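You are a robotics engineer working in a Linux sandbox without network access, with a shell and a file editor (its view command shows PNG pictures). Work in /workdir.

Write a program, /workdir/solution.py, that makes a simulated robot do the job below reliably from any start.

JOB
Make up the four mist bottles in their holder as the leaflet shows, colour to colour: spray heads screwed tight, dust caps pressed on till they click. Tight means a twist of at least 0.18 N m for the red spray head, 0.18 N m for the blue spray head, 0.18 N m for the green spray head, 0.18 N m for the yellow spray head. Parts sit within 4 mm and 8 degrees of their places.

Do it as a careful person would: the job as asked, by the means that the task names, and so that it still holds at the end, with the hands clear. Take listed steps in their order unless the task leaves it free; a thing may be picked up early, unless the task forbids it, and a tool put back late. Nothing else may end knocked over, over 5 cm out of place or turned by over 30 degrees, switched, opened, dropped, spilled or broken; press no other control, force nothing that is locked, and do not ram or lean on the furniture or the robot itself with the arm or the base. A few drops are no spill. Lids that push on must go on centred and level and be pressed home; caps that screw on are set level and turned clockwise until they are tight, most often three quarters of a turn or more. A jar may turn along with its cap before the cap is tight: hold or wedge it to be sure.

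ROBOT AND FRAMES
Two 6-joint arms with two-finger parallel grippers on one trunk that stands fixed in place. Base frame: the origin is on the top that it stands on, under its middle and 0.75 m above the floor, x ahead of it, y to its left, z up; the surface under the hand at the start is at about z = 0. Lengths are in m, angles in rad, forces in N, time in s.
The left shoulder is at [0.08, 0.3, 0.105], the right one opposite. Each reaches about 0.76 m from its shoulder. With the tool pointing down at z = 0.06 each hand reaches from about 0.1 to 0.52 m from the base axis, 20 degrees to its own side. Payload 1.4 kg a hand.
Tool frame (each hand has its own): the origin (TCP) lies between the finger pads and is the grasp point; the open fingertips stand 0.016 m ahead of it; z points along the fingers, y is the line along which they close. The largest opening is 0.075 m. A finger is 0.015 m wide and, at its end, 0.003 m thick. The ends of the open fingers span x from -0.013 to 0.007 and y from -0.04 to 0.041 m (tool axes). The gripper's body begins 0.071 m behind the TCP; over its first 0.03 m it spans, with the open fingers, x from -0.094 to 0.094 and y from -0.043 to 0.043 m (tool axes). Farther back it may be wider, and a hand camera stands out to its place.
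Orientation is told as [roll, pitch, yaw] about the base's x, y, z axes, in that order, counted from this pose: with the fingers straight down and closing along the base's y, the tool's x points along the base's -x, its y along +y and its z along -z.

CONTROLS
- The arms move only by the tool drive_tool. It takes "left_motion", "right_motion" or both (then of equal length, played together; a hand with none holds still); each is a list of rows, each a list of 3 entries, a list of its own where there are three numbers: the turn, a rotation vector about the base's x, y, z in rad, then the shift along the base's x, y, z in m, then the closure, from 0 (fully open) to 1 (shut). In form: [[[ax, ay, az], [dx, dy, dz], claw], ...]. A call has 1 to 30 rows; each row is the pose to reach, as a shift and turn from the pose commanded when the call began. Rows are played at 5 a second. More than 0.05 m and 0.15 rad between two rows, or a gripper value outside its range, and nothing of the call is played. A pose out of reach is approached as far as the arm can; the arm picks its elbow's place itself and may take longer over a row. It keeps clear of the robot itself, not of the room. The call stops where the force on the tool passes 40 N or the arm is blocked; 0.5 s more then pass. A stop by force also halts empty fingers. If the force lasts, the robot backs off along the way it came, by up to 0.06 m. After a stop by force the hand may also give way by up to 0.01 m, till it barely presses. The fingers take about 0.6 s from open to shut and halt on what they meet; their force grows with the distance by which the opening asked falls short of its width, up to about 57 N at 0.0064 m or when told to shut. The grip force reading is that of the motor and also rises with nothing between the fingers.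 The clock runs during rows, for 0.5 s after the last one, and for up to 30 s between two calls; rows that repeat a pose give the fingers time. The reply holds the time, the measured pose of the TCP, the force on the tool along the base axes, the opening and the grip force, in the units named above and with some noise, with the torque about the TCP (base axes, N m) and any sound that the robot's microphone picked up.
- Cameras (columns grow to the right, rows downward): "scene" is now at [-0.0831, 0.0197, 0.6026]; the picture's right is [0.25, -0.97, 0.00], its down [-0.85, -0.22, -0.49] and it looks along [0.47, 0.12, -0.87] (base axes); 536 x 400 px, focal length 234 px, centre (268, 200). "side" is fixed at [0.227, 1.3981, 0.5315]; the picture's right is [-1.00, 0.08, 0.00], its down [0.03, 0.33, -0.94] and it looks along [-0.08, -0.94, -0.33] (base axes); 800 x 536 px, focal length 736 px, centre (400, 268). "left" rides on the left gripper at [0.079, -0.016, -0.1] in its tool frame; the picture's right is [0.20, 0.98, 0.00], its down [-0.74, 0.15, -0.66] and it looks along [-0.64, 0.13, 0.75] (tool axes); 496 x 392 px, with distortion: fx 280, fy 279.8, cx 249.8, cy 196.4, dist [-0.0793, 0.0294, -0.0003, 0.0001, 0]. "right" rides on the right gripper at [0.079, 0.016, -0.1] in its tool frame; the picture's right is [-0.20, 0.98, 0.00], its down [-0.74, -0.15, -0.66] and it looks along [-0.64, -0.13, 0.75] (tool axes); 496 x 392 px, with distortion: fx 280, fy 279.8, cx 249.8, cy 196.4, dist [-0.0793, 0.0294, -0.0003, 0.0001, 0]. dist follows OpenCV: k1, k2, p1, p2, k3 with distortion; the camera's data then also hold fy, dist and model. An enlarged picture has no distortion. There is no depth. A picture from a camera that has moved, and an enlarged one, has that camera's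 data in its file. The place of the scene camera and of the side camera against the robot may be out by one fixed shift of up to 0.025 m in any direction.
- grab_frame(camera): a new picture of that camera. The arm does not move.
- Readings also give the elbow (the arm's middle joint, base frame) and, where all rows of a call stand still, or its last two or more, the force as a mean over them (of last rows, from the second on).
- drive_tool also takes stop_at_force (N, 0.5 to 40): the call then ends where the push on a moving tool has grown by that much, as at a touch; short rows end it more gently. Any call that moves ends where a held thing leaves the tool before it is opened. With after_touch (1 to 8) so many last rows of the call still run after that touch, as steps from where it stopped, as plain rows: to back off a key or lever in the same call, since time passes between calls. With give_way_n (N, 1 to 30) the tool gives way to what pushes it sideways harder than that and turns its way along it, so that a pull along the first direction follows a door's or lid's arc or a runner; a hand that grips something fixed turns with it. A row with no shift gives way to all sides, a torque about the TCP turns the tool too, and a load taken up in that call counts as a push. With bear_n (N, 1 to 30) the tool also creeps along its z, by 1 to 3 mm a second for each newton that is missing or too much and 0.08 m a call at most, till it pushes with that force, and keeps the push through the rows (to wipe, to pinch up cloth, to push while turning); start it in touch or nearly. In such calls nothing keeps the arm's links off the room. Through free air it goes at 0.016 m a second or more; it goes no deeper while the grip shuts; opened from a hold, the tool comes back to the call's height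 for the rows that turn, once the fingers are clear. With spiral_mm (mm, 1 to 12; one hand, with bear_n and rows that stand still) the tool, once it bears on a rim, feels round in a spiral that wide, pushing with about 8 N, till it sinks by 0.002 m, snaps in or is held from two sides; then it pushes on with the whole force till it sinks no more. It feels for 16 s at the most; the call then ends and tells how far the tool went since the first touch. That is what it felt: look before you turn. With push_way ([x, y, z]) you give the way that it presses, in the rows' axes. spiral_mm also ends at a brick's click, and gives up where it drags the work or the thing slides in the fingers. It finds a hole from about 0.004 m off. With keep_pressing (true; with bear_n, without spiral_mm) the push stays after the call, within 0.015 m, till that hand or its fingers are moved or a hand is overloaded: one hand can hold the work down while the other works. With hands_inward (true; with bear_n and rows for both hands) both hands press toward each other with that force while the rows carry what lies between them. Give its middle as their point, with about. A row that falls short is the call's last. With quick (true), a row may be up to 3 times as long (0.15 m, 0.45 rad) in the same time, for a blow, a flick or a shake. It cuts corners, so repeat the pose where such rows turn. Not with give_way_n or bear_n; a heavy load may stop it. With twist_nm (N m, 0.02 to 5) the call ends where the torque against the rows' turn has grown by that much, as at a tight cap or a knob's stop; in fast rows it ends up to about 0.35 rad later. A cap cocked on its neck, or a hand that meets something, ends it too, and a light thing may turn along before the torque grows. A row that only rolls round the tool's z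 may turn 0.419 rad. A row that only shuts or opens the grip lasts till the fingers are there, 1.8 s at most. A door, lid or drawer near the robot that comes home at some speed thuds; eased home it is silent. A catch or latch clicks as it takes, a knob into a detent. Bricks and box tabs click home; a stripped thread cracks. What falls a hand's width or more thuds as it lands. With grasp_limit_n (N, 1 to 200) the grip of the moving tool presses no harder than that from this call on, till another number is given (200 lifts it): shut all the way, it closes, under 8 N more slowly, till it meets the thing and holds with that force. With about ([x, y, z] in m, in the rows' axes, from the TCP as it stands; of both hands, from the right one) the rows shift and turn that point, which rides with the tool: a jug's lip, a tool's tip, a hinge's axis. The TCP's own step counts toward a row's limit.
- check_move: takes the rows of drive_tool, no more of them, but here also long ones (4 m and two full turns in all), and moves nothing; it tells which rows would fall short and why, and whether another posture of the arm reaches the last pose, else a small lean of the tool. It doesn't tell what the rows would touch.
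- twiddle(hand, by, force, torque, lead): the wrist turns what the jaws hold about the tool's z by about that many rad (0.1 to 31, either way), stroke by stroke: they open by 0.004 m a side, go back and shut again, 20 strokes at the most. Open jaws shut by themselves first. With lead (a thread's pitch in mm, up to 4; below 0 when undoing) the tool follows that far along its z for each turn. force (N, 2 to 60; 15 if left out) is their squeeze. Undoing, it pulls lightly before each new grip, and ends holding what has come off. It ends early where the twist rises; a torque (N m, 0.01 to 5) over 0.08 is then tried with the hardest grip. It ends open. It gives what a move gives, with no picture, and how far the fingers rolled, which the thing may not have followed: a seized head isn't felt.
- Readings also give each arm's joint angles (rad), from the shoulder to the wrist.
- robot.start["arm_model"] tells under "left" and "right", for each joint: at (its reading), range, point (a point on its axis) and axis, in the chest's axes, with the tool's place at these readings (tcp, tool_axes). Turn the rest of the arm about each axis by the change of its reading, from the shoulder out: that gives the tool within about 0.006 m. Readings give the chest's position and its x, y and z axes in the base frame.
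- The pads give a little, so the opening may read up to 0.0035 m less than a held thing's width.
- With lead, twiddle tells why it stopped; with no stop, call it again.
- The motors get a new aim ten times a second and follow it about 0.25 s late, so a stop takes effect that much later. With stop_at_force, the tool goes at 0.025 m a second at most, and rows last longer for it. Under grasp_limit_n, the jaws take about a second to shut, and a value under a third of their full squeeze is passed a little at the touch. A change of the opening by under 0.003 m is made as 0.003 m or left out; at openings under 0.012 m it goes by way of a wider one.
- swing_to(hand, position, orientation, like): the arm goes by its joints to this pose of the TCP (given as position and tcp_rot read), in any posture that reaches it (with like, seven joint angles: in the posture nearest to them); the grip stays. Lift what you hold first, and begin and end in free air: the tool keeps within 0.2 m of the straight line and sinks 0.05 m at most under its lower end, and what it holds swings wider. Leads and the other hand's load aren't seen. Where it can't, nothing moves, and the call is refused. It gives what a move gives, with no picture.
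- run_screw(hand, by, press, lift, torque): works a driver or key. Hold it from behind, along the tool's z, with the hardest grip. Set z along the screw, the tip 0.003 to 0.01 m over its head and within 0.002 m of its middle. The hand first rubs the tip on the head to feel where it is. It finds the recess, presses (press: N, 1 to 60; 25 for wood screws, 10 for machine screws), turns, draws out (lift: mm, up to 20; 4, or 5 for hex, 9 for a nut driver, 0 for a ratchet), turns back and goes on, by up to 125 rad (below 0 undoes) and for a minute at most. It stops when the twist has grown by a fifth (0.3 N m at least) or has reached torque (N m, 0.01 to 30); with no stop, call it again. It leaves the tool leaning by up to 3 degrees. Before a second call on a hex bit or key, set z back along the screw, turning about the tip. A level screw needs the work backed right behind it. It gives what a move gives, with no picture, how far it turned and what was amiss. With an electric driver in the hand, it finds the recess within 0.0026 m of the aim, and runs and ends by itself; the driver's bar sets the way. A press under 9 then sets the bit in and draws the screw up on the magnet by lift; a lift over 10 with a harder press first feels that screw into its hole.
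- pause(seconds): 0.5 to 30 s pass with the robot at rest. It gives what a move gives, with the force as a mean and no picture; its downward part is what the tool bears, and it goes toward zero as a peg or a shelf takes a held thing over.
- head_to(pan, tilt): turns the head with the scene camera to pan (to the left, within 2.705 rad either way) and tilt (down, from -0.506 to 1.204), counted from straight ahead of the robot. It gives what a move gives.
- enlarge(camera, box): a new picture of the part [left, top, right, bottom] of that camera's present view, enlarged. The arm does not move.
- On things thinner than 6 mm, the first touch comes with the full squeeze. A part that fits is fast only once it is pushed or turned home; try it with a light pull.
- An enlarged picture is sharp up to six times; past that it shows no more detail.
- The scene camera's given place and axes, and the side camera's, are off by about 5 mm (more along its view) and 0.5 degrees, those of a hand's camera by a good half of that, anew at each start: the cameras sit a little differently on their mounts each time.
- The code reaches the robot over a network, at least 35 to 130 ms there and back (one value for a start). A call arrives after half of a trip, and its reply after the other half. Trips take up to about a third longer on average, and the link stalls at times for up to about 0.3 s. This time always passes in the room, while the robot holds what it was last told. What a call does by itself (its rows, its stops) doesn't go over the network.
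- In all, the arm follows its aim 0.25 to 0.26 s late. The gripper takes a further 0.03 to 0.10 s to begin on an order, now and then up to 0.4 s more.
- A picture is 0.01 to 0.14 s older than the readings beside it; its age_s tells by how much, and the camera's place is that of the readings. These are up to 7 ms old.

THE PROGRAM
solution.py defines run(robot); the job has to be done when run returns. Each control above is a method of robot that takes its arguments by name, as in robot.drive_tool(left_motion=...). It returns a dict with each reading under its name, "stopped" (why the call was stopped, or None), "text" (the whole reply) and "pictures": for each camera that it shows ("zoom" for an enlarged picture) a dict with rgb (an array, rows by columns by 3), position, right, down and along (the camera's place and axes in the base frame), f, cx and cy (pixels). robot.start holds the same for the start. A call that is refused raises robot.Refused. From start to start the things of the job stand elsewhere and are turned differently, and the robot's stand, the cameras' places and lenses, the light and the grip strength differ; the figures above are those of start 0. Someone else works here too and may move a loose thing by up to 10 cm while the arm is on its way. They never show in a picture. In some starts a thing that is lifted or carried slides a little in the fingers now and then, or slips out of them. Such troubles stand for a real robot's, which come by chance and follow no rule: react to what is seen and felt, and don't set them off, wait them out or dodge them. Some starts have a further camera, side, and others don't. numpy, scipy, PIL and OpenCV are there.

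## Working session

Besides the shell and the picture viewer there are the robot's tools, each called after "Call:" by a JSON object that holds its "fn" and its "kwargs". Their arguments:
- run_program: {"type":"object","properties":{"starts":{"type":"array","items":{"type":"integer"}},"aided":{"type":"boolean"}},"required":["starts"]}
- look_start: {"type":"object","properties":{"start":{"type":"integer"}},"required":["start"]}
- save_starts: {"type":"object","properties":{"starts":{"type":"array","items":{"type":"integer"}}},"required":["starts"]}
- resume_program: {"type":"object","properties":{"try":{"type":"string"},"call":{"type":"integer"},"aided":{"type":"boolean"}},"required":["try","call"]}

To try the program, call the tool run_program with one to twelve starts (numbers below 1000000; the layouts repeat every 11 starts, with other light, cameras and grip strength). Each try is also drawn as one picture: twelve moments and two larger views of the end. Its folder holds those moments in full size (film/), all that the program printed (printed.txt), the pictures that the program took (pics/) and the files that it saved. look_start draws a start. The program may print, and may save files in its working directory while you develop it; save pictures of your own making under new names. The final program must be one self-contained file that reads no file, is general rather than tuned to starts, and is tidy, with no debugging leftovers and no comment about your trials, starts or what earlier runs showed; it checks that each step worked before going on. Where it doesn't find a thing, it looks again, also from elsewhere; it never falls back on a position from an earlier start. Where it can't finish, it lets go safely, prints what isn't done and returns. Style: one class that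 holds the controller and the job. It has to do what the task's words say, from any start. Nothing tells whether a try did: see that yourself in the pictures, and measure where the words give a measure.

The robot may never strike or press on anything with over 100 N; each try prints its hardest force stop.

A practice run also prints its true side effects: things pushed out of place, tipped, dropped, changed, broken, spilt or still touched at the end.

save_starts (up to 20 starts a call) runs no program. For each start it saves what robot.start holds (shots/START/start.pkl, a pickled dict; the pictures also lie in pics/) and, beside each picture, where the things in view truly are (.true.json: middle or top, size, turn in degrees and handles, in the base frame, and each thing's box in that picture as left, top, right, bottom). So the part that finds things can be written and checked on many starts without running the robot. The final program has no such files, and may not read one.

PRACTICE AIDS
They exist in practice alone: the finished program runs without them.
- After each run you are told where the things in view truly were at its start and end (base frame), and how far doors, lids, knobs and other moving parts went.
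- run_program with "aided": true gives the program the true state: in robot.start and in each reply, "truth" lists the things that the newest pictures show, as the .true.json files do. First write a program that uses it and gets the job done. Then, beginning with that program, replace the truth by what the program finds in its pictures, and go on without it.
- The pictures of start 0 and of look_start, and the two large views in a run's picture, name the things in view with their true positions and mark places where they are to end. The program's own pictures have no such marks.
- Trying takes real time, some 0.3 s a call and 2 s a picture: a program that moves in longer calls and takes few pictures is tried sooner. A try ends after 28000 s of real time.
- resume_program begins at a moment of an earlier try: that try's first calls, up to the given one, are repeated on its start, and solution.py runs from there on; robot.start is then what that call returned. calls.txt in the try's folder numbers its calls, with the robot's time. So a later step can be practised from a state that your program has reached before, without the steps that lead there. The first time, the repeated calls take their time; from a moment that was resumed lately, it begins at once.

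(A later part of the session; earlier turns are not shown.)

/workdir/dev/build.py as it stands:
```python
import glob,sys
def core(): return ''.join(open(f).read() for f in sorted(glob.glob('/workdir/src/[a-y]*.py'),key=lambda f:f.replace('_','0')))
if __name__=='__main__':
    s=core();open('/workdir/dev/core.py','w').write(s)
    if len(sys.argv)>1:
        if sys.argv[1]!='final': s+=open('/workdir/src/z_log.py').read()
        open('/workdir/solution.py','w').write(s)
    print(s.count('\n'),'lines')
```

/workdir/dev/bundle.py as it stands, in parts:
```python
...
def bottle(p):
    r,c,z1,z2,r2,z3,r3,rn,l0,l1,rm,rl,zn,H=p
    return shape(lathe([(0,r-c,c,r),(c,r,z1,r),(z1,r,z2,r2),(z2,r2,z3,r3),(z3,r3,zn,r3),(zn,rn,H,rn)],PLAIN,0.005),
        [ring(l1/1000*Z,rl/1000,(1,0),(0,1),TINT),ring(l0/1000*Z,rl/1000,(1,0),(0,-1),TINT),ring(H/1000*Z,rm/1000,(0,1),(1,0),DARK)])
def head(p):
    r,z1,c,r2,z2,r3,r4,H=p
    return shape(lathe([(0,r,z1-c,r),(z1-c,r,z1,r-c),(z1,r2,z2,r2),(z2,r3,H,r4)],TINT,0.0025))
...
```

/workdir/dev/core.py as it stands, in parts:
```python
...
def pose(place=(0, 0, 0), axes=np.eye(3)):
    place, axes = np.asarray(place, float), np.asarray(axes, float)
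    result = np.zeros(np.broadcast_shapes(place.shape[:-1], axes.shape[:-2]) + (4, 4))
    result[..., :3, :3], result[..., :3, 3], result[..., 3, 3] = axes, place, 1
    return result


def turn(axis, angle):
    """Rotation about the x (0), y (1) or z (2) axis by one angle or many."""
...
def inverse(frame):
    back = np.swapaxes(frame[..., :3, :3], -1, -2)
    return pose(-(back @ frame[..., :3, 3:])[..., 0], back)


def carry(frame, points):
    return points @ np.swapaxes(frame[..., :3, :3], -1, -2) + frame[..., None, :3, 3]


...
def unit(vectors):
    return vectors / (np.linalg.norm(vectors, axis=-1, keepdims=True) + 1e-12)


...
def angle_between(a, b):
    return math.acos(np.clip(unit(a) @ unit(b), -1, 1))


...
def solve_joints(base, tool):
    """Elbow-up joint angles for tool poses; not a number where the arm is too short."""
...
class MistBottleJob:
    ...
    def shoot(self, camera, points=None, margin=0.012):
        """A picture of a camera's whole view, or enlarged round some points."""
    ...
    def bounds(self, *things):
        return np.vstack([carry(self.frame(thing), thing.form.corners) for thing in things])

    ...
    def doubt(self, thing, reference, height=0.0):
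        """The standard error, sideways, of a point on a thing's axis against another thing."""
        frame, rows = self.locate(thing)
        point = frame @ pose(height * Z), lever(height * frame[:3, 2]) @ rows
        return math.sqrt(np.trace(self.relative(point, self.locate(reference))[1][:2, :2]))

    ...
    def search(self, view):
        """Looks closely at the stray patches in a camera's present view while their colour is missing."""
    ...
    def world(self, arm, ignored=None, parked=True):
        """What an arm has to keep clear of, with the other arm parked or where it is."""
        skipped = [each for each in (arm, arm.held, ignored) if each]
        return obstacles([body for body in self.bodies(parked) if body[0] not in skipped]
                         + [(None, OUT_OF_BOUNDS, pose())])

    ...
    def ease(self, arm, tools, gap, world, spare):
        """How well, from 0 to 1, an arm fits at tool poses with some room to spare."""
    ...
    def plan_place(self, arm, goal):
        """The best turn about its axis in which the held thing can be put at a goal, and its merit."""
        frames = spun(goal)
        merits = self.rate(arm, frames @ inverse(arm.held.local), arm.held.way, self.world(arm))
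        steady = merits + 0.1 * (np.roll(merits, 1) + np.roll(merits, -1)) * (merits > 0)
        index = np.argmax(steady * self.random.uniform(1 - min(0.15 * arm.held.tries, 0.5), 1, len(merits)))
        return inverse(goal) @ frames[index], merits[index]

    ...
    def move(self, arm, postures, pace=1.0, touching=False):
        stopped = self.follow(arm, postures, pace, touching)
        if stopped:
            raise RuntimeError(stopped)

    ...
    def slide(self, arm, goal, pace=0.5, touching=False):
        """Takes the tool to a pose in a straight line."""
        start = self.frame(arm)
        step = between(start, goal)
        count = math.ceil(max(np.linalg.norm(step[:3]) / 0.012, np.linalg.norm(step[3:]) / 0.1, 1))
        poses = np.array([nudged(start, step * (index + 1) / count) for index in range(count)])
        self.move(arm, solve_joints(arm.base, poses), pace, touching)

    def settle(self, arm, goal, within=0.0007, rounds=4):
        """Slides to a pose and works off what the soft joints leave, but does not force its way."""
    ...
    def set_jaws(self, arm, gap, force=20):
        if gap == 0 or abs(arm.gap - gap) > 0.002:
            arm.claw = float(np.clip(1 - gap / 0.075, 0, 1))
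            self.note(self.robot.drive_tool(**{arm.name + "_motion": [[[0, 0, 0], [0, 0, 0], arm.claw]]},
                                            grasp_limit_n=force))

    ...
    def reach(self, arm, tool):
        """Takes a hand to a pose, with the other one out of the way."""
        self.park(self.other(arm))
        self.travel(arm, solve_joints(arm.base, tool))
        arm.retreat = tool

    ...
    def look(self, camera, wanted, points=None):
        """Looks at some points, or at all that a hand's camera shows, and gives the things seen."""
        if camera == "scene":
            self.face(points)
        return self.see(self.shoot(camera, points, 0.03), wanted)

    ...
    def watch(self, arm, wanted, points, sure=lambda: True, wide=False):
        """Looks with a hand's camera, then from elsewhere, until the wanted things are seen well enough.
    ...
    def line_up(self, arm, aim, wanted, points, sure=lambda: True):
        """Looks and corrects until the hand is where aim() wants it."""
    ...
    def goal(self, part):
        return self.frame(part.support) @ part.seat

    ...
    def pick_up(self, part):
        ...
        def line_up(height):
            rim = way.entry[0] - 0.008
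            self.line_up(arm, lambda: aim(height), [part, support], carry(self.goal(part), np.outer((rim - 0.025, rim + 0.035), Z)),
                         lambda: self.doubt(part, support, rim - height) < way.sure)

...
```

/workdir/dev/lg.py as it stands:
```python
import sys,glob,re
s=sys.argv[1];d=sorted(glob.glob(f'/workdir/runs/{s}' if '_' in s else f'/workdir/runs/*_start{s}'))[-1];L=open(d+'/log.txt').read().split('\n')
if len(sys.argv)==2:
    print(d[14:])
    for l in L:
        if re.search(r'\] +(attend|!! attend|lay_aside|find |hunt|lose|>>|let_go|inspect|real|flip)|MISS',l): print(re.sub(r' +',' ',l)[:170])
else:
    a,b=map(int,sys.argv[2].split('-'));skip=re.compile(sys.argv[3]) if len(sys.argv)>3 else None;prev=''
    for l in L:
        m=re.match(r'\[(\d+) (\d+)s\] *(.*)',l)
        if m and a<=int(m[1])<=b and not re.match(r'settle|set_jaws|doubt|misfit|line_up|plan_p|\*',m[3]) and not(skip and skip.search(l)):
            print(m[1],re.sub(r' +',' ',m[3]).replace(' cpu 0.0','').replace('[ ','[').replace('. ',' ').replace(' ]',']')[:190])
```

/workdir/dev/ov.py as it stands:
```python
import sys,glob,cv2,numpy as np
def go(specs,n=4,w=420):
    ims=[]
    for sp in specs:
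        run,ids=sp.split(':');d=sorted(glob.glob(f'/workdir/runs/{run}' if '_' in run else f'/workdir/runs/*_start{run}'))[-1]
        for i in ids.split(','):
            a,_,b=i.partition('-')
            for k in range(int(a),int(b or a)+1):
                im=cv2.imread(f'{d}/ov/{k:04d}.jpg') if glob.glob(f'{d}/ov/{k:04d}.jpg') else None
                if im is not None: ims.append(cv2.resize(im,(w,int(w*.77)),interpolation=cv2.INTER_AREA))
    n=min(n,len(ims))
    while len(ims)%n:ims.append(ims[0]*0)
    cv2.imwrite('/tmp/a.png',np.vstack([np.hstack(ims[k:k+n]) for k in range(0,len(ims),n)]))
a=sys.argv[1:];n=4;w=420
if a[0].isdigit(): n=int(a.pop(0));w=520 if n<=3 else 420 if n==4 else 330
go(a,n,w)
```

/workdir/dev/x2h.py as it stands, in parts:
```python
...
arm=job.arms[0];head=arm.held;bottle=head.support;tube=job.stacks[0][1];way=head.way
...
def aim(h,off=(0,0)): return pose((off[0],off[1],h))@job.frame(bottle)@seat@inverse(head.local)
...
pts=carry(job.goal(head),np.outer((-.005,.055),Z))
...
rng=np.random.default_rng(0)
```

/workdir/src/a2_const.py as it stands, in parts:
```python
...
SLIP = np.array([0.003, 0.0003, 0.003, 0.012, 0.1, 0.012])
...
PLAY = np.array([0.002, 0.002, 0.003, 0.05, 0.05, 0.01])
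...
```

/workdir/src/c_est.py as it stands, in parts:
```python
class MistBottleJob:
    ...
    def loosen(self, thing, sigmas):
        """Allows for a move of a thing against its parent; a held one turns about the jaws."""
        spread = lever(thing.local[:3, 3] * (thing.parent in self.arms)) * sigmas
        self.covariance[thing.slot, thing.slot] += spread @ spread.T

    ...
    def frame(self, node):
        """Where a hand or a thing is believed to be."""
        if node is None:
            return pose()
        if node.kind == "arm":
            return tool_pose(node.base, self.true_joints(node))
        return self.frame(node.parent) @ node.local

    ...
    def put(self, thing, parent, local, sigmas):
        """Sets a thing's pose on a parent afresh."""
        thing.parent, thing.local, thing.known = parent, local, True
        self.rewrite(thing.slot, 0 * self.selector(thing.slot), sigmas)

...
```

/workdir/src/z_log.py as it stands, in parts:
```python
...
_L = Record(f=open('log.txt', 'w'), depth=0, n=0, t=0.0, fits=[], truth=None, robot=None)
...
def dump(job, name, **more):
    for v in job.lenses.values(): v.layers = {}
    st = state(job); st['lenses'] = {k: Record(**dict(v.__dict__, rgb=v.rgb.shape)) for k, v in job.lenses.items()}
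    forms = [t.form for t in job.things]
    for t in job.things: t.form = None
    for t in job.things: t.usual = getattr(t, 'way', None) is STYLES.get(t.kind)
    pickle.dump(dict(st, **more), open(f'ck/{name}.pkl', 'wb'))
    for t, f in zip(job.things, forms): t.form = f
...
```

```bash
cd /workdir/dev; cat > rel.py <<'E'
import sys,glob,re
for d in sorted(glob.glob(f'/workdir/runs/{sys.argv[1]}_*')):
    L=open(d+'/log.txt',errors='ignore').read().split('\n'); print(d[-8:])
    for i,l in enumerate(L):
        m=re.search(r'release (\w+) (\w+) (mist bottle|spray head) \[ *0\. +0\. +(129|20)\.',l)
        if m:
            n=re.match(r'\[(\d+)',l)[1]
            mis=[float(x) for x in L[i-1].split('->')[1].split()[:3]]
            lefts=[re.sub(r'\s+',' ',x.split('left',1)[1]) for x in L[i-12:i] if re.search(r'\]\s+left \[',x)]
            after=next(x for x in L[i:] if 'see#' in x)
            print(' ',n,m[1][0],m[2][0],'head' if m[4]=='129' else 'cap ',f'{mis[0]*1e3:.1f} {mis[1]*1e3:.1f} {mis[2]*57:.1f}',lefts[-1][:22],'|',re.sub(r'\s+',' ',after.split('|')[1])[4:])
E
python rel.py 032 | grep -v "cap " ; python rel.py 032 | grep "cap .*MISS"; python ov.py 4 73:636-643 67:1270-1278
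```

```text
_start66
  453 l r head 0.1 1.2 0.6  [ 0.3 -0.1 0.1] [ 0.  |  E[1.4 0.4 0.7] 0d 
  652 l b head 0.3 0.7 0.1  [-0.2 0.7 0. ] [ 0. - |  E[1.6 1.1 0. ] 0d 
  835 l g head 1.2 7.3 1.8  [-0.8 1.2 -4.9] [1.1  |  E[ 1.3 0.6 -0.1] 23d 
  867 l g head 1.6 6.4 1.1  [-1.1 1. -4.9] [ 0.6  |  E[2.7 0.2 0.8] 0d 
  1055 r y head 1.2 7.1 0.9  [-1.8 0.1 -4.8] [-0.6 |  E[ -6.7 -10.1 -1.8] 32d MISS
  1096 r y head 0.7 0.8 0.2  [0.3 0.3 0.3] [-0. 0. |  E[1.7 0.3 0.6] 1d 
_start67
  526 l r head 1.3 6.5 1.3  [-0.5 1.3 -4.1] [0.9  |  E[-1.4 -1.8 -0.2] 1d 
  765 r b head 1.4 6.1 1.5  [-0.8 -1.3 -3.1] [-0. |  E[-3.6 -6.5 -3.7] 19d MISS
  811 l b head 1.9 7.4 1.2  [-0.5 1.4 -5.1] [0.9  |  E[-0.5 -1.5 -0.1] 66d 
  850 l b head 0.4 0.8 1.0  [-0.5 -0.4 0.1] [-0.1 |  E[-0.2 -2.6 0.8] 1d 
  1051 r g head 0.8 0.8 0.2  [ 0.8 -0. 0.3] [ 0. - |  E[-1.2 -1.7 1. ] 0d 
  1271 l y head 0.9 6.6 0.9  [-0.3 0.8 -4.2] [ 0.5 |  E[-5.4 7.1 -1.8] 34d MISS
  1322 l y head 0.9 6.1 0.8  [-0.7 0.4 -4.1] [0.5  |  E[ 0.1 -2.7 0.7] 0d 
_start68
  459 r r head 0.9 5.3 1.0  [-0.6 1. -3. ] [0.1 0 |  E[ 0.8 -0. 0.2] 1d 
  676 r b head 0.7 6.0 2.5  [-1. -0.7 -4.6] [-0.7 |  E[ 3. -2. 0.8] 0d 
  907 r g head 1.5 6.1 1.9  [-1.6 -0.4 -2.8] [-0. |  E[ 2. -2.5 0.5] 1d 
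  1114 r y head 0.4 0.7 0.4  [ 0.1 0. -0.3] [-0.3  |  E[ 1.9 -5. 0.6] 0d 
_start69
  501 l r head 2.2 6.5 1.8  [-2.2 0.3 -3.6] [ 0.6 |  E[-0.1 0.1 0.8] 0d 
  716 r g head 0.8 0.9 0.4  [-0.1 -0.7 0. ] [-0.1 |  E[-0.9 0.1 1. ] 0d 
  953 l y head 1.6 6.4 1.3  [-1.4 1.7 -3.9] [ 1.1 |  E[-1.1 0.9 -0.3] 59d 
  992 l y head 1.5 6.2 1.3  [-1.4 0.9 -4.5] [ 1.  |  E[-0.4 -0.3 0.8] 0d 
  1204 l b head 1.1 5.7 1.4  [-1.5 -0.6 -3.4] [ 0. |  E[-0.7 -0.1 0.6] 0d 
_start70
  478 r r head 0.8 6.7 1.2  [ 1. -1.1 -4.5] [-1.  |  E[ 1.7 -0.1 1.3] 50d 
  525 l r head 1.6 6.5 1.4  [-1. 0.7 -3.8] [ 0.8  |  E[ 9.6 7.4 -1.2] 33d MISS
  574 r r head 3.0 6.8 1.6  [-1.8 -2.7 -4.7] [-1. |  E[-1. -0.4 0.7] 8d 
  799 r b head 0.8 0.3 0.3  [-0.4 0.7 1. ] [0.2 0 |  E[0.5 1.4 0.8] 0d 
  1017 l g head 0.6 1.2 0.8  [-0.8 0.1 -0.2] [-0.1 |  E[0.4 1.5 0.4] 1d 
  1244 r y head 0.8 6.0 1.4  [-1.4 -0.2 -3.5] [-0. |  E[ 0.6 -0. 0.2] 0d 
_start71
  520 r r head 1.4 8.1 1.7  [ 0.1 -1.7 -6. ] [-1. |  E[-0.2 -1. 1.3] 1d 
  704 r b head 0.7 7.7 1.5  [-0.8 -0.9 -4.8] [-1. |  E[0.8 0.2 1.2] 56d 
  753 r b head 0.8 7.1 0.8  [-0.4 -1. -4.6] [-0.5 |  E[-0.6 -1. 0.6] 27d 
  794 r b head 1.6 6.7 1.9  [-1.6 -1.9 -4.6] [-1. |  E[-1.3 -0.6 1.1] 0d 
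  990 l g head 0.4 2.5 0.4  [-0. 0.1 -0.6] [ 0.2  |  E[1.1 0.6 0.7] 1d 
  1146 l y head 0.5 1.3 0.1  [-0.1 0. -0.4] [ 0.1  |  E[-0.5 1.8 0.9] 0d 
_start72
  470 r r head 1.5 6.6 1.5  [-1.4 -0.3 -5.1] [-0. |  E[ 1. -1. 0.9] 1d 
  684 r b head 0.2 0.8 1.8  [ 0.4 0. -0. ] [-0.1  |  E[ 0.9 -1.2 0.9] 0d 
  913 r g head 1.0 7.3 1.5  [-0.7 -0.5 -5.3] [-1. |  E[-9.4 -8.3 -1.9] 33d MISS
  958 r g head 1.2 7.1 1.5  [ 0.6 -2.2 -5. ] [-1. |  E[14.8 -2. -2.2] 32d MISS
  1023 r y head 0.4 0.5 0.8  [0.2 0.5 0.4] [ 0. 0. |  E[ 0.9 -1.8 0.1] 0d 
_start73
  433 l r head 0.8 5.9 1.5  [-0.3 -2.1 -2.5] [-1. |  E[0.3 0.2 1.1] 1d 
  637 l b head 0.2 5.3 1.2  [-0.2 -1.8 -3.1] [ 0. |  E[11. -7.7 -1.9] 35d MISS
  707 r g head 0.8 0.8 1.2  [0.6 0.3 0.5] [ 0.1 - |  E[-1.4 -1.5 0.9] 0d 
  907 r y head 0.7 5.7 0.9  [ 0.4 -0.6 -3.7] [-0. |  E[-0.8 -2. 0.4] 1d 
```

View /tmp/a.png

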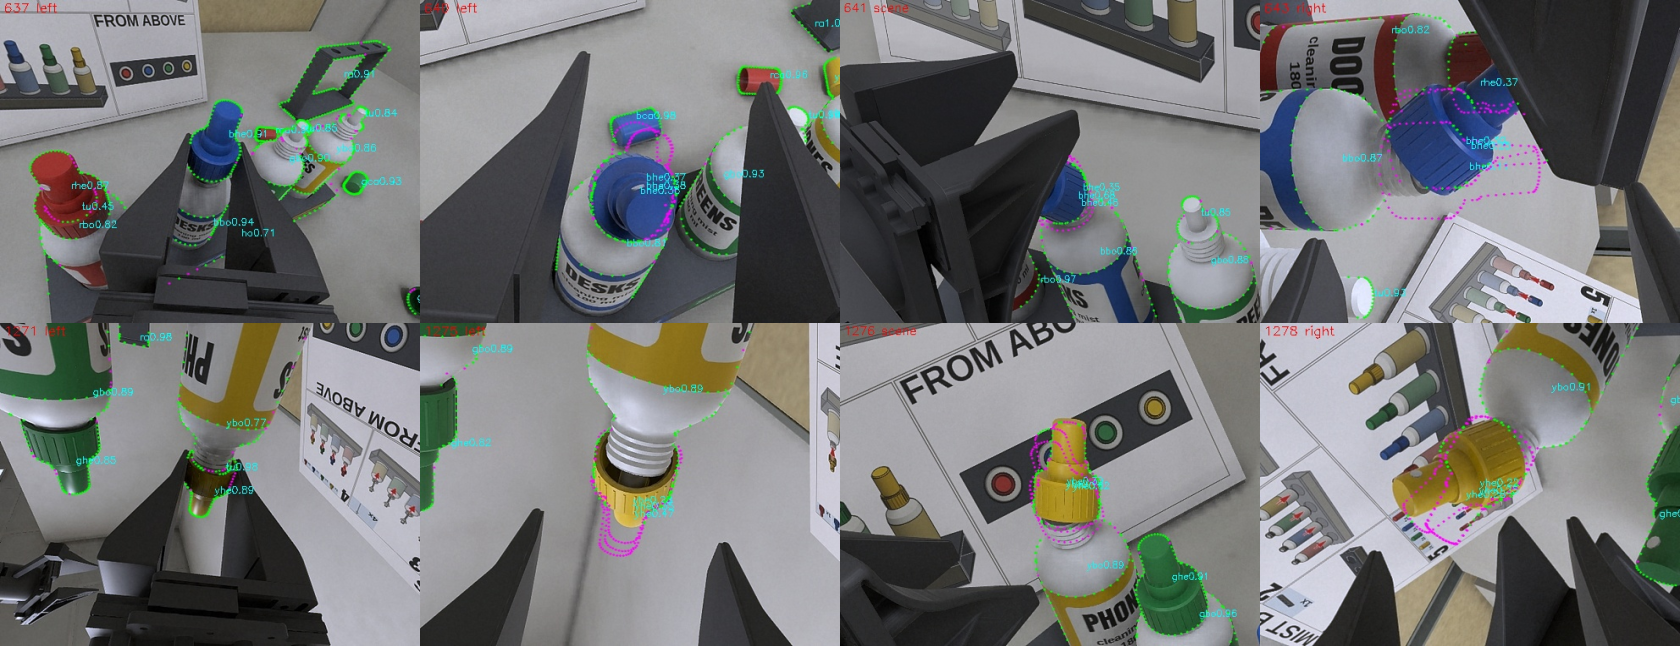

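```bash
cd /workdir/dev; cat x2h.py; ls ../runs/032_start72/ck | tr '\n' ' '; echo; python lg.py 69 1350-1361 | cut -c1-170 | tail -14;  python lg.py 71 1285-1295 | cut -c1-170 | tail -12; grep -a "attend.*head" ../runs/032_start7[23]/log.txt ../runs/032_start66/log.txt | grep -v '!!' | cut -c9-
```

```text
import pickle
arm=job.arms[0];head=arm.held;bottle=head.support;tube=job.stacks[0][1];way=head.way
spin,merit=job.plan_place(arm,job.goal(head));seat=head.seat@spin
def aim(h,off=(0,0)): return pose((off[0],off[1],h))@job.frame(bottle)@seat@inverse(head.local)
def T(name,near=None):
    c=[t for t in _L.truth if t['name']==name]
    if near is not None: c.sort(key=lambda t:np.linalg.norm(np.array(t['centre'])-near))
    t=c[0];R=turn(2,math.radians(t['yaw']))@turn(0,math.radians(t['tilt']));return np.array(t['centre']),R[:3,2]
def rel():
    h,hz=T(head.name);b,bz=T(bottle.name);t,tz=T('dip tube',b)
    ho=h-.0219*hz;top=b+.0675*bz;tt=t+.0658*tz
    return f'rim-neck {(ho-top)*1e3} ceil-stem {(ho+.016*hz-tt)*1e3} tilt {math.degrees(angle_between(hz,bz)):.1f} est {(job.frame(head)[:3,3]-(job.frame(bottle)@pose(.135*Z))[:3,3])*1e3}'
job.reach(arm,aim(.05));job.watch(arm,[head,bottle],job.bounds(head,bottle),wide=True)
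pts=carry(job.goal(head),np.outer((-.005,.055),Z))
job.line_up(arm,lambda:aim(.028),[head,bottle],pts,lambda:job.doubt(head,bottle)<.001)
rng=np.random.default_rng(0)
end.pkl last.pkl miss1169.pkl miss1300.pkl miss262.pkl miss267.pkl miss309.pkl miss312.pkl miss317.pkl miss358.pkl miss362.pkl miss404.pkl miss409.pkl miss917.pkl miss962.pkl miss963.pkl miss965.pkl t102.pkl t1164.pkl t1290.pkl t144.pkl t1440.pkl t1508.pkl t1561.pkl t174.pkl t207.pkl t241.pkl t286.pkl t343.pkl t384.pkl t431.pkl t630.pkl t851.pkl t966.pkl 
1356 pick_up red dust cap
1356 make_out_ends red dust cap 2
1356 plan_relay red dust cap ? [[0.77, 0.77], [0.49, 0.0]] .
1356 -> 0.77 [85.9 554.9 11.6] cpu 0.8
1356 -> left ? [-9 -0 15.] cpu 1.1
1357 gap 0.0431 0.0
1357 route left [-0.27, 0.34, 1.71, 1.09, 0.0, -1.74] 2 legs cpu 0.1
1360 see#1360 left f262 0.2s ~rca:0.00/0 gca:0.86/2 ~ho:0.18/8 bbo:0.91/7 gbo:0.94/2 ~rca+:0.00/0 ~rca++:0.00/0 | rca E[-14.4 57.1 -0.6] 60d MISS
1361 see#1361 scene f1469 0.3s bhe:0.94/1 ghe:0.90/4 yhe:0.90/4 gca:0.79/4 ho:1.00/3 bbo:0.90/2 gbo:0.94/3 ybo:0.88/0 | rca E[-15.4 57 -0.6] 60d MISS
1361 take_view right [0.39, 0.16, 0.01]
1361 lose red dust cap
1361 !! pick_up RuntimeError('the red dust cap is not where it should be')
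1361 !! attend RuntimeError('the red dust cap is not where it should be')
1361 recover
1285 route left [0.0, -0.9, 2.0, -0.2, 0.0, 0.0] 2 legs cpu 0.1
1287 route right [0.51, -0.1, 2.13, 1.13, -0.0, 1.78] 1 legs
1289 see#1289 right f262 0.1s ~rca:0.00/0 yca:0.94/0 ra:1.00/1 ~rca+:0.00/0 ~rca++:0.00/0 | rca E[-83.5 20.8 -0.9] 21d MISS
1290 see#1290 scene f1239 0.1s ~rca:0.00/0 ~rca+:0.00/0 ~rca++:0.00/0 | rca E[-83.5 20.8 -0.9] 21d MISS
1290 take_view left [0.26, -0.14, 0.01]
1290 route left [-1.61, 0.36, 1.71, 0.79, -0.71, -0.24] 2 legs cpu 2.0
1293 see#1293 left f970 0.1s ~rca:0.00/0 ra:0.87/0 ~rca+:0.00/0 ~rca++:0.34/20 | rca E[-83.5 20.8 -0.9] 21d MISS
1293 route left [0.0, -0.9, 2.0, -0.2, 0.0, 0.0] 2 legs cpu 1.0
1295 lose red dust cap
1295 !! pick_up RuntimeError('the red dust cap is not where it should be')
1295 !! attend RuntimeError('the red dust cap is not where it should be')
1295 recover
032_start72/log.txt:[431 580s]  attend red spray head
032_start72/log.txt:[630 884s]  attend blue spray head
032_start72/log.txt:[851 1216s]  attend green spray head
032_start72/log.txt:[966 1356s]  attend yellow spray head
032_start72/log.txt:[1164 1662s]  attend green spray head
032_start72/log.txt:[1290 1921s]  attend green spray head
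032_start73/log.txt:[394 526s]  attend red spray head
032_start73/log.txt:[578 822s]  attend blue spray head
032_start73/log.txt:[644 919s]  attend green spray head
032_start73/log.txt:[867 1267s]  attend yellow spray head
032_start73/log.txt:[1057 1568s]  attend blue spray head
032_start73/log.txt:[1188 1848s]  attend blue spray head
032_start66/log.txt:[422 581s]  attend red spray head
032_start66/log.txt:[594 854s]  attend blue spray head
032_start66/log.txt:[798 1188s]  attend green spray head
032_start66/log.txt:[1020 1527s]  attend yellow spray head
```

```bash
cd /workdir/dev; cat > x3.py <<'E'
exec(open('/workdir/dev/x2h.py').read())
def hooked(way_, tilt, s, h, e=(0,0)):
    u=np.array([math.cos(way_),math.sin(way_),0]); F=job.frame(bottle)@seat
    R=Rotation.from_rotvec(np.cross(Z,u)*math.radians(tilt)).as_matrix()
    return pose(F[:3,3]+s*1e-3*u+h*1e-3*Z+np.r_[e,0],R@F[:3,:3])@inverse(head.local)
PATH=[(22,2.5,9),(22,-1.5,7.7),(17,-1.5,6.7),(11,-1.2,5.3),(5,-1,4),(0,-.7,2.5)]
W=job.world(arm,bottle)
ways=np.radians(np.arange(0,360,45))
m=job.ease(arm,np.array([hooked(w,22,2.5,8) for w in ways]),arm.gap,W,.001)
print('tool z',job.frame(arm)[:3,2].round(2).tolist(),m.round(2).tolist())
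ways=ways[m>.1]
for k in range(14):
    w=ways[k%len(ways)]; a=rng.uniform(0,6.28); e=np.array([math.cos(a),math.sin(a)])*(0 if k<7 else .0012)
    job.line_up(arm,lambda:hooked(w,22,2.5,15,e),[head,bottle],pts,lambda:job.doubt(head,bottle)<.001)
    job.settle(arm,hooked(w,*PATH[0],e),rounds=2)
    u=np.array([math.cos(w),math.sin(w),0]);v=np.cross(Z,u)
    off=lambda:((job.frame(head)-job.goal(head))[:3,3]@np.array([u,v,Z]).T*1e3).round(1).tolist()
    o0=off()
    job.move(arm,solve_joints(arm.base,np.array([hooked(w,*p,e) for p in PATH[1:]])),0.3)
    o1=off();job.look(arm.name,[head,bottle],pts)
    print(k,round(math.degrees(w)),(np.r_[e,0]@np.array([u,v]).T*1e3).round(1).tolist(),o0,o1,off(),'OK' if off()[2]<4.5 else '--',getattr(robot,'_n',0))
    job.slide(arm,aim(.016),.4)
    job.look(arm.name,[head,bottle],pts)
    if job.frame(bottle)[2,3]-job.frame(job.holder)[2,3]>.009: print('lifted');break
E
echo '{"do":"/workdir/dev/x3.py","resume":"/workdir/runs/029_start67/ck/t531.pkl"}' > opts.json; ls /workdir/runs/029_start67/ck/t531.pkl; python build.py dev
```

```text
/workdir/runs/029_start67/ck/t531.pkl
2154 lines
```

Call:
{"fn": "resume_program", "kwargs": {"try": "029_start67", "call": 530, "aided": true}}

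```text
start 67: the program ran to its end; ended at 751 s after 70 calls; force stops 0; side effects: mist head red is still touched; picture: runs/033_start67/film.png
truly, at the start (base frame, m): bottle holder middle [0.282, -0.167, 0.02], turned 10.0 degrees; red mist bottle middle [0.159, -0.062, 0.068], turned -15.0 degrees; dip tube middle [0.369, -0.389, 0.077], turned -87.0 degrees; blue mist bottle middle [0.251, 0.257, 0.068], turned 1.0 degrees; dip tube middle [0.372, -0.437, 0.077], turned -87.0 degrees; green mist bottle middle [0.378, 0.07, 0.068], turned 14.0 degrees; dip tube middle [0.375, -0.485, 0.077], turned -87.0 degrees; yellow mist bottle middle [0.247, 0.167, 0.068], turned 8.0 degrees; dip tube middle [0.378, -0.533, 0.077], turned -87.0 degrees; red spray head middle [0.281, -0.479, 0.013], turned 87.0 degrees; red dust cap middle [0.281, -0.546, 0.012], turned 173.0 degrees; blue spray head middle [0.077, -0.587, 0.013], turned -102.0 degrees; blue dust cap middle [0.272, -0.65, 0.012], turned -162.0 degrees; green spray head middle [0.236, -0.294, 0.013], turned -119.0 degrees; green dust cap middle [0.229, -0.383, 0.012], turned -112.0 degrees; yellow spray head middle [0.498, -0.497, 0.013], turned -48.0 degrees
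truly, at the end (base frame, m): bottle holder middle [0.282, -0.167, 0.02], turned 10.0 degrees; red mist bottle middle [0.168, -0.185, 0.082], turned -10.0 degrees; dip tube middle [0.245, -0.173, 0.09], turned -60.0 degrees; blue mist bottle middle [0.244, -0.174, 0.073], turned -22.0 degrees; dip tube middle [0.167, -0.185, 0.1], turned -155.0 degrees; green mist bottle middle [0.32, -0.159, 0.073], turned -48.0 degrees; dip tube middle [0.321, -0.159, 0.09], turned 7.0 degrees; yellow mist bottle middle [0.395, -0.148, 0.073], turned -77.0 degrees; dip tube middle [0.394, -0.148, 0.09], turned -31.0 degrees; red spray head middle [0.168, -0.185, 0.166], turned -19.0 degrees; red dust cap middle [0.281, -0.546, 0.012], turned 173.0 degrees; blue spray head middle [0.077, -0.587, 0.013], turned -102.0 degrees; blue dust cap middle [0.272, -0.65, 0.012], turned -162.0 degrees; green spray head middle [0.236, -0.294, 0.013], turned -119.0 degrees; green dust cap middle [0.229, -0.383, 0.012], turned -112.0 degrees; yellow spray head middle [0.498, -0.497, 0.013], turned -48.0 degrees
tool z [0.23, -0.97, -0.02] [0.3, 0.45, 0.0, 0.0, 0.33, 0.35, 0.42, 0.55]
0 0 [0.0, 0.0] [4.0, 0.8, 7.6] [-1.8, -0.8, 5.5] [-0.1, -0.9, 6.2] -- 19
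1 45 [0.0, 0.0] [2.6, 0.4, 7.3] [0.6, -1.4, 6.5] [1.3, -1.9, 6.8] -- 29
2 180 [0.0, 0.0] [2.5, 0.3, 8.4] [-1.0, 1.1, 6.6] [0.4, 1.6, 6.5] -- 44
3 225 [0.0, 0.0] [2.3, -0.2, 9.1] [-0.3, 0.7, 6.4] [0.8, 0.3, 6.6] -- 58
4 270 [0.0, 0.0] [2.7, -0.9, 8.7] [-0.9, -2.3, 2.3] [-0.8, -0.9, 1.0] OK 69
lifted
```

```bash
cd /workdir/dev; cat > x3.py <<'E'
exec(open('/workdir/dev/x2h.py').read())
def hooked(way_, tilt, s, h, e=(0,0)):
    u=np.array([math.cos(way_),math.sin(way_),0]); F=F0@seat
    R=Rotation.from_rotvec(np.cross(Z,u)*math.radians(tilt)).as_matrix()
    return pose(F[:3,3]+s*1e-3*u+h*1e-3*Z+np.r_[e,0],R@F[:3,:3])@inverse(head.local)
PATH=[(22,2.5,9),(22,0,8.5),(22,-2,8),(17,-2,6.7),(11,-2,5.3),(5,-2,4.5),(0,-2,4.5)]
for w in (0.2,math.pi+.2):
    F0=job.frame(bottle)
    job.line_up(arm,lambda:hooked(w,22,2.5,15),[head,bottle],pts,lambda:job.doubt(head,bottle)<.001)
    F0=job.frame(bottle)
    u=np.array([math.cos(w),math.sin(w),0]);v=np.cross(Z,u);M=np.array([u,v,Z]).T*1e3
    for p in PATH:
        job.settle(arm,hooked(w,*p),rounds=2)
        job.loosen(bottle,[.0005,.0005,.0001,.01,.01,0]);job.loosen(head,.2*SLIP);job.loosen(tube,[.0005,.0005,.0002,.01,.01,0])
        job.look(arm.name,[head,bottle],pts[:1]+np.outer((-.01,.02),Z))
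        top=lambda F:(F@pose(.135*Z))[:3,3]
        print(getattr(robot,'_n',0),p,'hand',((job.frame(head)-F0@seat)[:3,3]@M).round(1).tolist(),'neck',((top(job.frame(bottle))-top(F0))@M).round(1).tolist(),'tilt',round(math.degrees(angle_between(job.frame(head)[:3,2],Z))),'F',_L.last['left_force'])
    job.slide(arm,aim(.016),.4)
E
python build.py dev
```

```text
2154 lines
```

Call:
{"fn": "resume_program", "kwargs": {"try": "029_start67", "call": 530, "aided": true}}

```text
start 67: the program ran to its end; ended at 709 s after 38 calls; force stops 0; side effects: mist head red is still touched; picture: runs/034_start67/film.png
truly, at the start (base frame, m): bottle holder middle [0.282, -0.167, 0.02], turned 10.0 degrees; red mist bottle middle [0.159, -0.062, 0.068], turned -15.0 degrees; dip tube middle [0.369, -0.389, 0.077], turned -87.0 degrees; blue mist bottle middle [0.251, 0.257, 0.068], turned 1.0 degrees; dip tube middle [0.372, -0.437, 0.077], turned -87.0 degrees; green mist bottle middle [0.378, 0.07, 0.068], turned 14.0 degrees; dip tube middle [0.375, -0.485, 0.077], turned -87.0 degrees; yellow mist bottle middle [0.247, 0.167, 0.068], turned 8.0 degrees; dip tube middle [0.378, -0.533, 0.077], turned -87.0 degrees; red spray head middle [0.281, -0.479, 0.013], turned 87.0 degrees; red dust cap middle [0.281, -0.546, 0.012], turned 173.0 degrees; blue spray head middle [0.077, -0.587, 0.013], turned -102.0 degrees; blue dust cap middle [0.272, -0.65, 0.012], turned -162.0 degrees; green spray head middle [0.236, -0.294, 0.013], turned -119.0 degrees; green dust cap middle [0.229, -0.383, 0.012], turned -112.0 degrees; yellow spray head middle [0.498, -0.497, 0.013], turned -48.0 degrees
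truly, at the end (base frame, m): bottle holder middle [0.308, -0.16, 0.02], turned 9.0 degrees; red mist bottle middle [0.183, -0.181, 0.077], turned -10.0 degrees; dip tube middle [0.272, -0.167, 0.091], turned -61.0 degrees; blue mist bottle middle [0.271, -0.167, 0.074], turned -23.0 degrees; dip tube middle [0.176, -0.183, 0.094], turned -153.0 degrees; green mist bottle middle [0.347, -0.153, 0.073], turned -49.0 degrees; dip tube middle [0.348, -0.154, 0.091], turned 7.0 degrees; yellow mist bottle middle [0.421, -0.143, 0.073], turned -78.0 degrees; dip tube middle [0.421, -0.143, 0.09], turned -32.0 degrees; red spray head middle [0.156, -0.186, 0.157], turned -21.0 degrees; red dust cap middle [0.281, -0.546, 0.012], turned 173.0 degrees; blue spray head middle [0.077, -0.587, 0.013], turned -102.0 degrees; blue dust cap middle [0.272, -0.65, 0.012], turned -162.0 degrees; green spray head middle [0.234, -0.297, 0.013], turned -119.0 degrees; green dust cap middle [0.229, -0.383, 0.012], turned -112.0 degrees; yellow spray head middle [0.498, -0.497, 0.013], turned -48.0 degrees
19 (22, 2.5, 9) hand [2.9, -0.2, 7.4] neck [0.6, -0.2, -0.1] tilt 22 F [0.9, -0.4, -0.7]
22 (22, 0, 8.5) hand [0.9, 0.1, 8.2] neck [-0.3, -0.3, -0.2] tilt 22 F [-0.1, 0.3, -1.0]
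24 (22, -2, 8) hand [-1.5, 0.2, 7.9] neck [-1.5, -0.1, -0.2] tilt 22 F [0.3, 0.7, 0.7]
27 (17, -2, 6.7) hand [-3.2, -0.1, 6.7] neck [-2.8, 0.1, -0.2] tilt 17 F [0.0, -0.5, 0.1]
30 (11, -2, 5.3) hand [-1.8, 0.0, 6.3] neck [-2.0, 0.5, -0.1] tilt 11 F [0.4, 0.7, 0.2]
33 (5, -2, 4.5) hand [-2.0, -0.3, 6.6] neck [-3.0, 0.4, 0.0] tilt 5 F [-0.2, 0.5, 1.2]
36 (0, -2, 4.5) hand [-0.7, 0.9, 1.3] neck [-0.9, 0.9, 0.0] tilt 0 F [-1.2, 0.1, 3.3]
le
    raise RuntimeError(f"the {arm.name} hand is blocked")
RuntimeError: the left hand is blocked
```

```bash
cd /workdir/dev; python ov.py 4 034_start67:14-36
```

```text
(no output)
```

View /tmp/a.png

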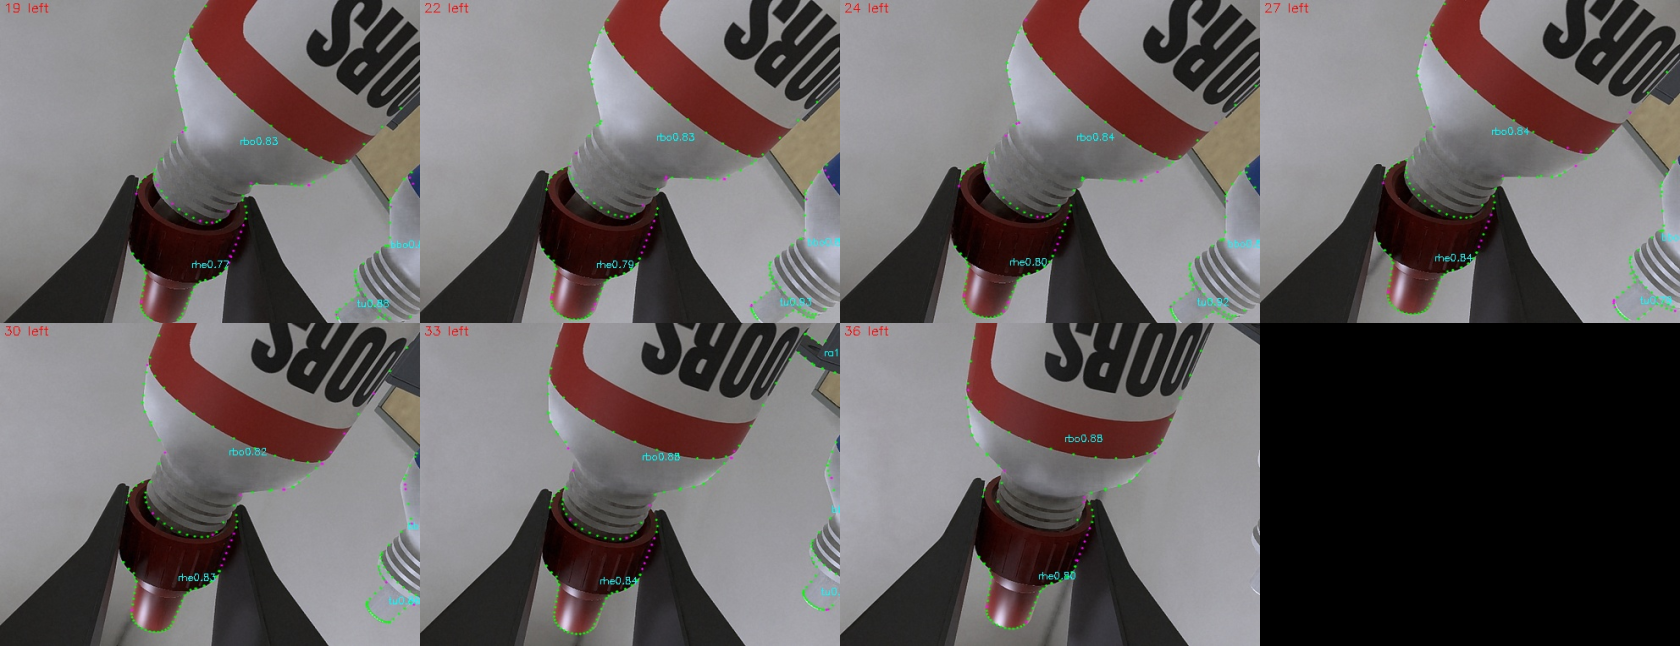

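```bash
cd /workdir/dev; grep -a "attend" ../runs/032_start72/log.txt | head -8; cat > x3.py <<'E'
head=job.heads[0];bottle=head.support
while head.parent not in job.arms: job.pick_up(head)
arm=head.parent
spin,merit=job.plan_place(arm,job.goal(head));seat=head.seat@spin
def aim(h,off=(0,0)): return pose((off[0],off[1],h))@job.frame(bottle)@seat@inverse(head.local)
job.reach(arm,aim(.05));job.watch(arm,[head,bottle],job.bounds(head,bottle),wide=True)
pts=carry(job.goal(head),np.outer((-.005,.055),Z))
job.line_up(arm,lambda:aim(.028),[head,bottle],pts,lambda:job.doubt(head,bottle)<.001)
dump(job,'held');print('held at',getattr(robot,'_n',0),merit)
v=unit(job.frame(arm)[:3,1]*(1,1,0));u=np.cross(v,Z);M=np.array([u,v,Z]).T*1e3
off=lambda:((job.frame(head)-job.goal(head))[:3,3]@M).round(1).tolist()
for e in [(0,2.5),(0,-2.5),(0,1.8),(0,-1.8),(0,1.2),(0,-1.2),(0,.6),(0,-.6),(0,0)]:
    e=(e[0]*u+e[1]*v)[:2]*1e-3
    job.line_up(arm,lambda:aim(.010,e),[head,bottle],pts,lambda:job.doubt(head,bottle)<.001)
    o0=off();job.slide(arm,aim(.0035,e),.3);o1=off()
    job.loosen(bottle,[.0005,.0005,.0001,.01,.01,0]);job.look(arm.name,[head,bottle],pts)
    print(getattr(robot,'_n',0),o0,o1,off())
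    job.slide(arm,aim(.014),.4)
    job.loosen(bottle,[.0005,.0005,.003,.01,.01,0]);job.look(arm.name,[head,bottle],pts)
    if job.frame(bottle)[2,3]-job.frame(job.holder)[2,3]>.009: print('lifted');break
E
echo '{"do":"/workdir/dev/x3.py","resume":"/workdir/runs/032_start72/ck/t241.pkl"}' > opts.json; python build.py dev
```

```text
[102 180s]  attend red mist bottle
[144 238s]  attend blue mist bottle
[174 274s]  attend green mist bottle
[207 313s]  attend yellow mist bottle
[241 351s]  attend dip tube
[286 407s]  attend dip tube
[343 474s]  attend dip tube
[384 523s]  attend dip tube
2154 lines
```

Call:
{"fn": "resume_program", "kwargs": {"try": "032_start72", "call": 240, "aided": true}}

```text
start 72: the program ran to its end; ended at 490 s after 132 calls; force stops 0; side effects: mist head red is still touched; picture: runs/035_start72/film.png
truly, at the start (base frame, m): bottle holder middle [0.361, 0.022, 0.02], turned 97.0 degrees; red mist bottle middle [0.223, 0.397, 0.068], turned -138.0 degrees; dip tube middle [0.381, -0.288, 0.077], turned -98.0 degrees; blue mist bottle middle [0.135, 0.037, 0.068], turned -118.0 degrees; dip tube middle [0.375, -0.336, 0.077], turned -98.0 degrees; green mist bottle middle [0.355, 0.25, 0.068], turned 53.0 degrees; dip tube middle [0.369, -0.383, 0.077], turned -98.0 degrees; yellow mist bottle middle [0.2, 0.125, 0.068], turned 179.0 degrees; dip tube middle [0.362, -0.431, 0.077], turned -98.0 degrees; red spray head middle [0.26, -0.172, 0.013], turned -180.0 degrees; red dust cap middle [0.293, -0.411, 0.012], turned 136.0 degrees; blue spray head middle [0.154, -0.226, 0.013], turned -77.0 degrees; blue dust cap middle [0.092, -0.033, 0.012], turned 102.0 degrees; green spray head middle [0.346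, -0.216, 0.013], turned 35.0 degrees; yellow spray head middle [0.486, -0.251, 0.013], turned -119.0 degrees; yellow dust cap middle [0.215, -0.089, 0.012], turned 19.0 degrees
truly, at the end (base frame, m): bottle holder middle [0.361, 0.022, 0.02], turned 97.0 degrees; red mist bottle middle [0.375, -0.091, 0.073], turned 119.0 degrees; dip tube middle [0.381, -0.288, 0.077], turned -98.0 degrees; blue mist bottle middle [0.365, -0.016, 0.073], turned -96.0 degrees; dip tube middle [0.375, -0.336, 0.077], turned -98.0 degrees; green mist bottle middle [0.356, 0.06, 0.073], turned 19.0 degrees; dip tube middle [0.369, -0.383, 0.077], turned -98.0 degrees; yellow mist bottle middle [0.347, 0.135, 0.073], turned -174.0 degrees; dip tube middle [0.362, -0.431, 0.077], turned -98.0 degrees; red spray head middle [0.375, -0.091, 0.17], turned 141.0 degrees; red dust cap middle [0.293, -0.411, 0.012], turned 136.0 degrees; blue spray head middle [0.154, -0.226, 0.013], turned -77.0 degrees; blue dust cap middle [0.092, -0.033, 0.012], turned 102.0 degrees; green spray head middle [0.346, -0.216, 0.013], turned 35.0 degrees; yellow spray head middle [0.486, -0.251, 0.013], turned -119.0 degrees; leaflet middle [0.552, 0.088, 0.133], turned -85.0 degrees
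held at 32 0.9654784612406975
36 [0.1, 1.8, 10.0] [-0.2, 2.1, 5.9] [0.9, 3.3, 6.2]
48 [0.4, -2.1, 10.4] [0.9, -3.5, 6.9] [1.0, -2.7, 6.9]
66 [0.0, 0.4, 9.4] [1.1, 2.9, 6.4] [1.3, 2.4, 7.2]
75 [-0.4, -2.2, 10.3] [0.7, -1.6, 6.7] [0.3, -2.5, 7.2]
85 [-0.4, 1.0, 10.0] [0.6, 1.1, 7.2] [0.7, 1.6, 7.3]
98 [0.5, -1.9, 10.7] [0.6, -0.9, 7.3] [0.7, -2.1, 7.4]
109 [-0.4, 0.7, 10.5] [1.1, 0.0, 6.8] [0.7, 0.3, 7.2]
118 [0.0, -1.0, 10.1] [0.2, -0.4, 7.1] [-0.2, -0.9, 7.3]
131 [0.3, 1.1, 10.6] [0.2, -1.3, 4.4] [0.3, 0.2, 4.3]
```

```bash
cd /workdir/dev; cat > x3h.py <<'E'
head=job.heads[0];bottle=head.support
while head.parent not in job.arms: job.pick_up(head)
dump(job,'held');print('held at',getattr(robot,'_n',0))
E
cat > x3.py <<'E'
exec(open('/workdir/dev/x3h.py').read())
def T(name,near=None):
    c=[t for t in _L.all if t['name']==name]
    if near is not None: c.sort(key=lambda t:np.linalg.norm(np.array(t['centre'])-near))
    t=c[0];R=turn(2,math.radians(t['yaw']))@turn(0,math.radians(t['tilt']));return np.array(t['centre']),R[:3,2]
def tru():
    job.shoot(arm.name)
    h,hz=T(head.name);b,bz=T(bottle.name)
    return f'{((h-b-.083*bz)@M).round(0).astype(int).tolist()}'.replace(' ',''),(h-b-.083*bz)
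for k in range(10):
    arm=head.parent
    spin,merit=job.plan_place(arm,job.goal(head));seat=head.seat@spin
    def aim(h,off=0*Z): return pose(off+h*Z)@job.frame(bottle)@seat@inverse(head.local)
    job.reach(arm,aim(.04));job.watch(arm,[head,bottle],job.bounds(head,bottle),wide=True)
    pts=carry(job.goal(head),np.outer((-.005,.055),Z))
    v=unit(job.frame(arm)[:3,1]*(1,1,0));u=np.cross(v,Z);M=np.array([u,v,Z]).T*1e3
    off=lambda:((job.frame(head)-job.goal(head))[:3,3]@M).round(1).tolist()
    e=.002*v*(1 if k%2 else -1)
    job.line_up(arm,lambda:aim(.028),[head,bottle],pts,lambda:job.doubt(head,bottle)<.001)
    job.line_up(arm,lambda:aim(.011,e),[head,bottle],pts,lambda:job.doubt(head,bottle)<.001)
    job.slide(arm,aim(.0055,e),.3);o=off()
    job.set_jaws(arm,.048);out=[tru()[0]]
    job.settle(arm,aim(.004),rounds=2);out.append(tru()[0])
    for g in (.041,.037,.033): job.set_jaws(arm,g)
    out.append(tru()[0]);job.set_jaws(arm,.05);s,d=tru()
    print(getattr(robot,'_n',0),o,*out,s)
    h,hz=T(head.name);b,bz=T(bottle.name)
    if np.linalg.norm(d)<.004:
        job.settle(arm,aim(0),rounds=2);job.set_jaws(arm,0)
        job.slide(arm,aim(0)@head.local@turn(2,.3)@inverse(head.local))
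        job.slide(arm,aim(.02)@head.local@turn(2,.3)@inverse(head.local));job.loosen(head,SLIP)
        job.shoot(arm.name)
        if T(bottle.name)[0][2]>.077: print('lifted');break
    else:
        arm.held=None;job.slide(arm,aim(.004)@pose(-.05*Z))
        B=job.frame(bottle);F=pose(B[:3,3]+(.0675*bz+h-b-.0219*hz),Rotation.align_vectors([hz],[Z])[0].as_matrix())
        job.put(head,bottle,inverse(B)@F,PLAY*.5)
        while head.parent not in job.arms: job.pick_up(head)
E
echo '{"do":"/workdir/dev/x3.py","resume":"/workdir/runs/032_start72/ck/t431.pkl"}' > opts.json; python build.py dev
```

```text
2154 lines
```

Call:
{"fn": "resume_program", "kwargs": {"try": "032_start72", "call": 430, "aided": true}}

```text
start 72: the program ran to its end; ended at 806 s after 198 calls; force stops 0; side effects: none; picture: runs/036_start72/film.png
truly, at the start (base frame, m): bottle holder middle [0.361, 0.022, 0.02], turned 97.0 degrees; red mist bottle middle [0.223, 0.397, 0.068], turned -138.0 degrees; dip tube middle [0.381, -0.288, 0.077], turned -98.0 degrees; blue mist bottle middle [0.135, 0.037, 0.068], turned -118.0 degrees; dip tube middle [0.375, -0.336, 0.077], turned -98.0 degrees; green mist bottle middle [0.355, 0.25, 0.068], turned 53.0 degrees; dip tube middle [0.369, -0.383, 0.077], turned -98.0 degrees; yellow mist bottle middle [0.2, 0.125, 0.068], turned 179.0 degrees; dip tube middle [0.362, -0.431, 0.077], turned -98.0 degrees; red spray head middle [0.26, -0.172, 0.013], turned -180.0 degrees; red dust cap middle [0.293, -0.411, 0.012], turned 136.0 degrees; blue spray head middle [0.154, -0.226, 0.013], turned -77.0 degrees; blue dust cap middle [0.092, -0.033, 0.012], turned 102.0 degrees; green spray head middle [0.346, -0.216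, 0.013], turned 35.0 degrees; yellow spray head middle [0.486, -0.251, 0.013], turned -119.0 degrees; yellow dust cap middle [0.215, -0.089, 0.012], turned 19.0 degrees
truly, at the end (base frame, m): bottle holder middle [0.361, 0.022, 0.02], turned 97.0 degrees; red mist bottle middle [0.375, -0.091, 0.073], turned 121.0 degrees; dip tube middle [0.374, -0.09, 0.09], turned -86.0 degrees; blue mist bottle middle [0.365, -0.016, 0.073], turned -96.0 degrees; dip tube middle [0.365, -0.017, 0.09], turned -58.0 degrees; green mist bottle middle [0.356, 0.06, 0.073], turned 19.0 degrees; dip tube middle [0.354, 0.06, 0.09], turned -39.0 degrees; yellow mist bottle middle [0.347, 0.135, 0.073], turned -174.0 degrees; dip tube middle [0.346, 0.134, 0.09], turned -41.0 degrees; red spray head middle [0.369, -0.079, 0.158], turned 111.0 degrees; red dust cap middle [0.293, -0.411, 0.012], turned 136.0 degrees; blue spray head middle [0.154, -0.226, 0.013], turned -77.0 degrees; blue dust cap middle [0.092, -0.033, 0.012], turned 102.0 degrees; green spray head middle [0.346, -0.216, 0.013], turned 35.0 degrees; green dust cap middle [0.136, -0.391, 0.012], turned 33.0 degrees; yellow spray head middle [0.486, -0.251, 0.013], turned -119.0 degrees
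held at 19
47 [0.4, -2.5, 6.9] [9,-10,2] [9,-10,2] [8,-8,3] [10,-9,2]
86 [1.5, 1.7, 7.8] [13,2,2] [13,2,2] [13,2,2] [13,2,2]
144 [0.6, -2.3, 6.8] [-2,-12,2] [-2,-12,3] [-4,-8,4] [0,-13,2]
190 [0.5, 2.2, 7.3] [1,14,2] [1,14,2] [-2,10,3] [2,13,2]
{thing.name} is not where it should be")
RuntimeError: the red spray head is not where it should be
```

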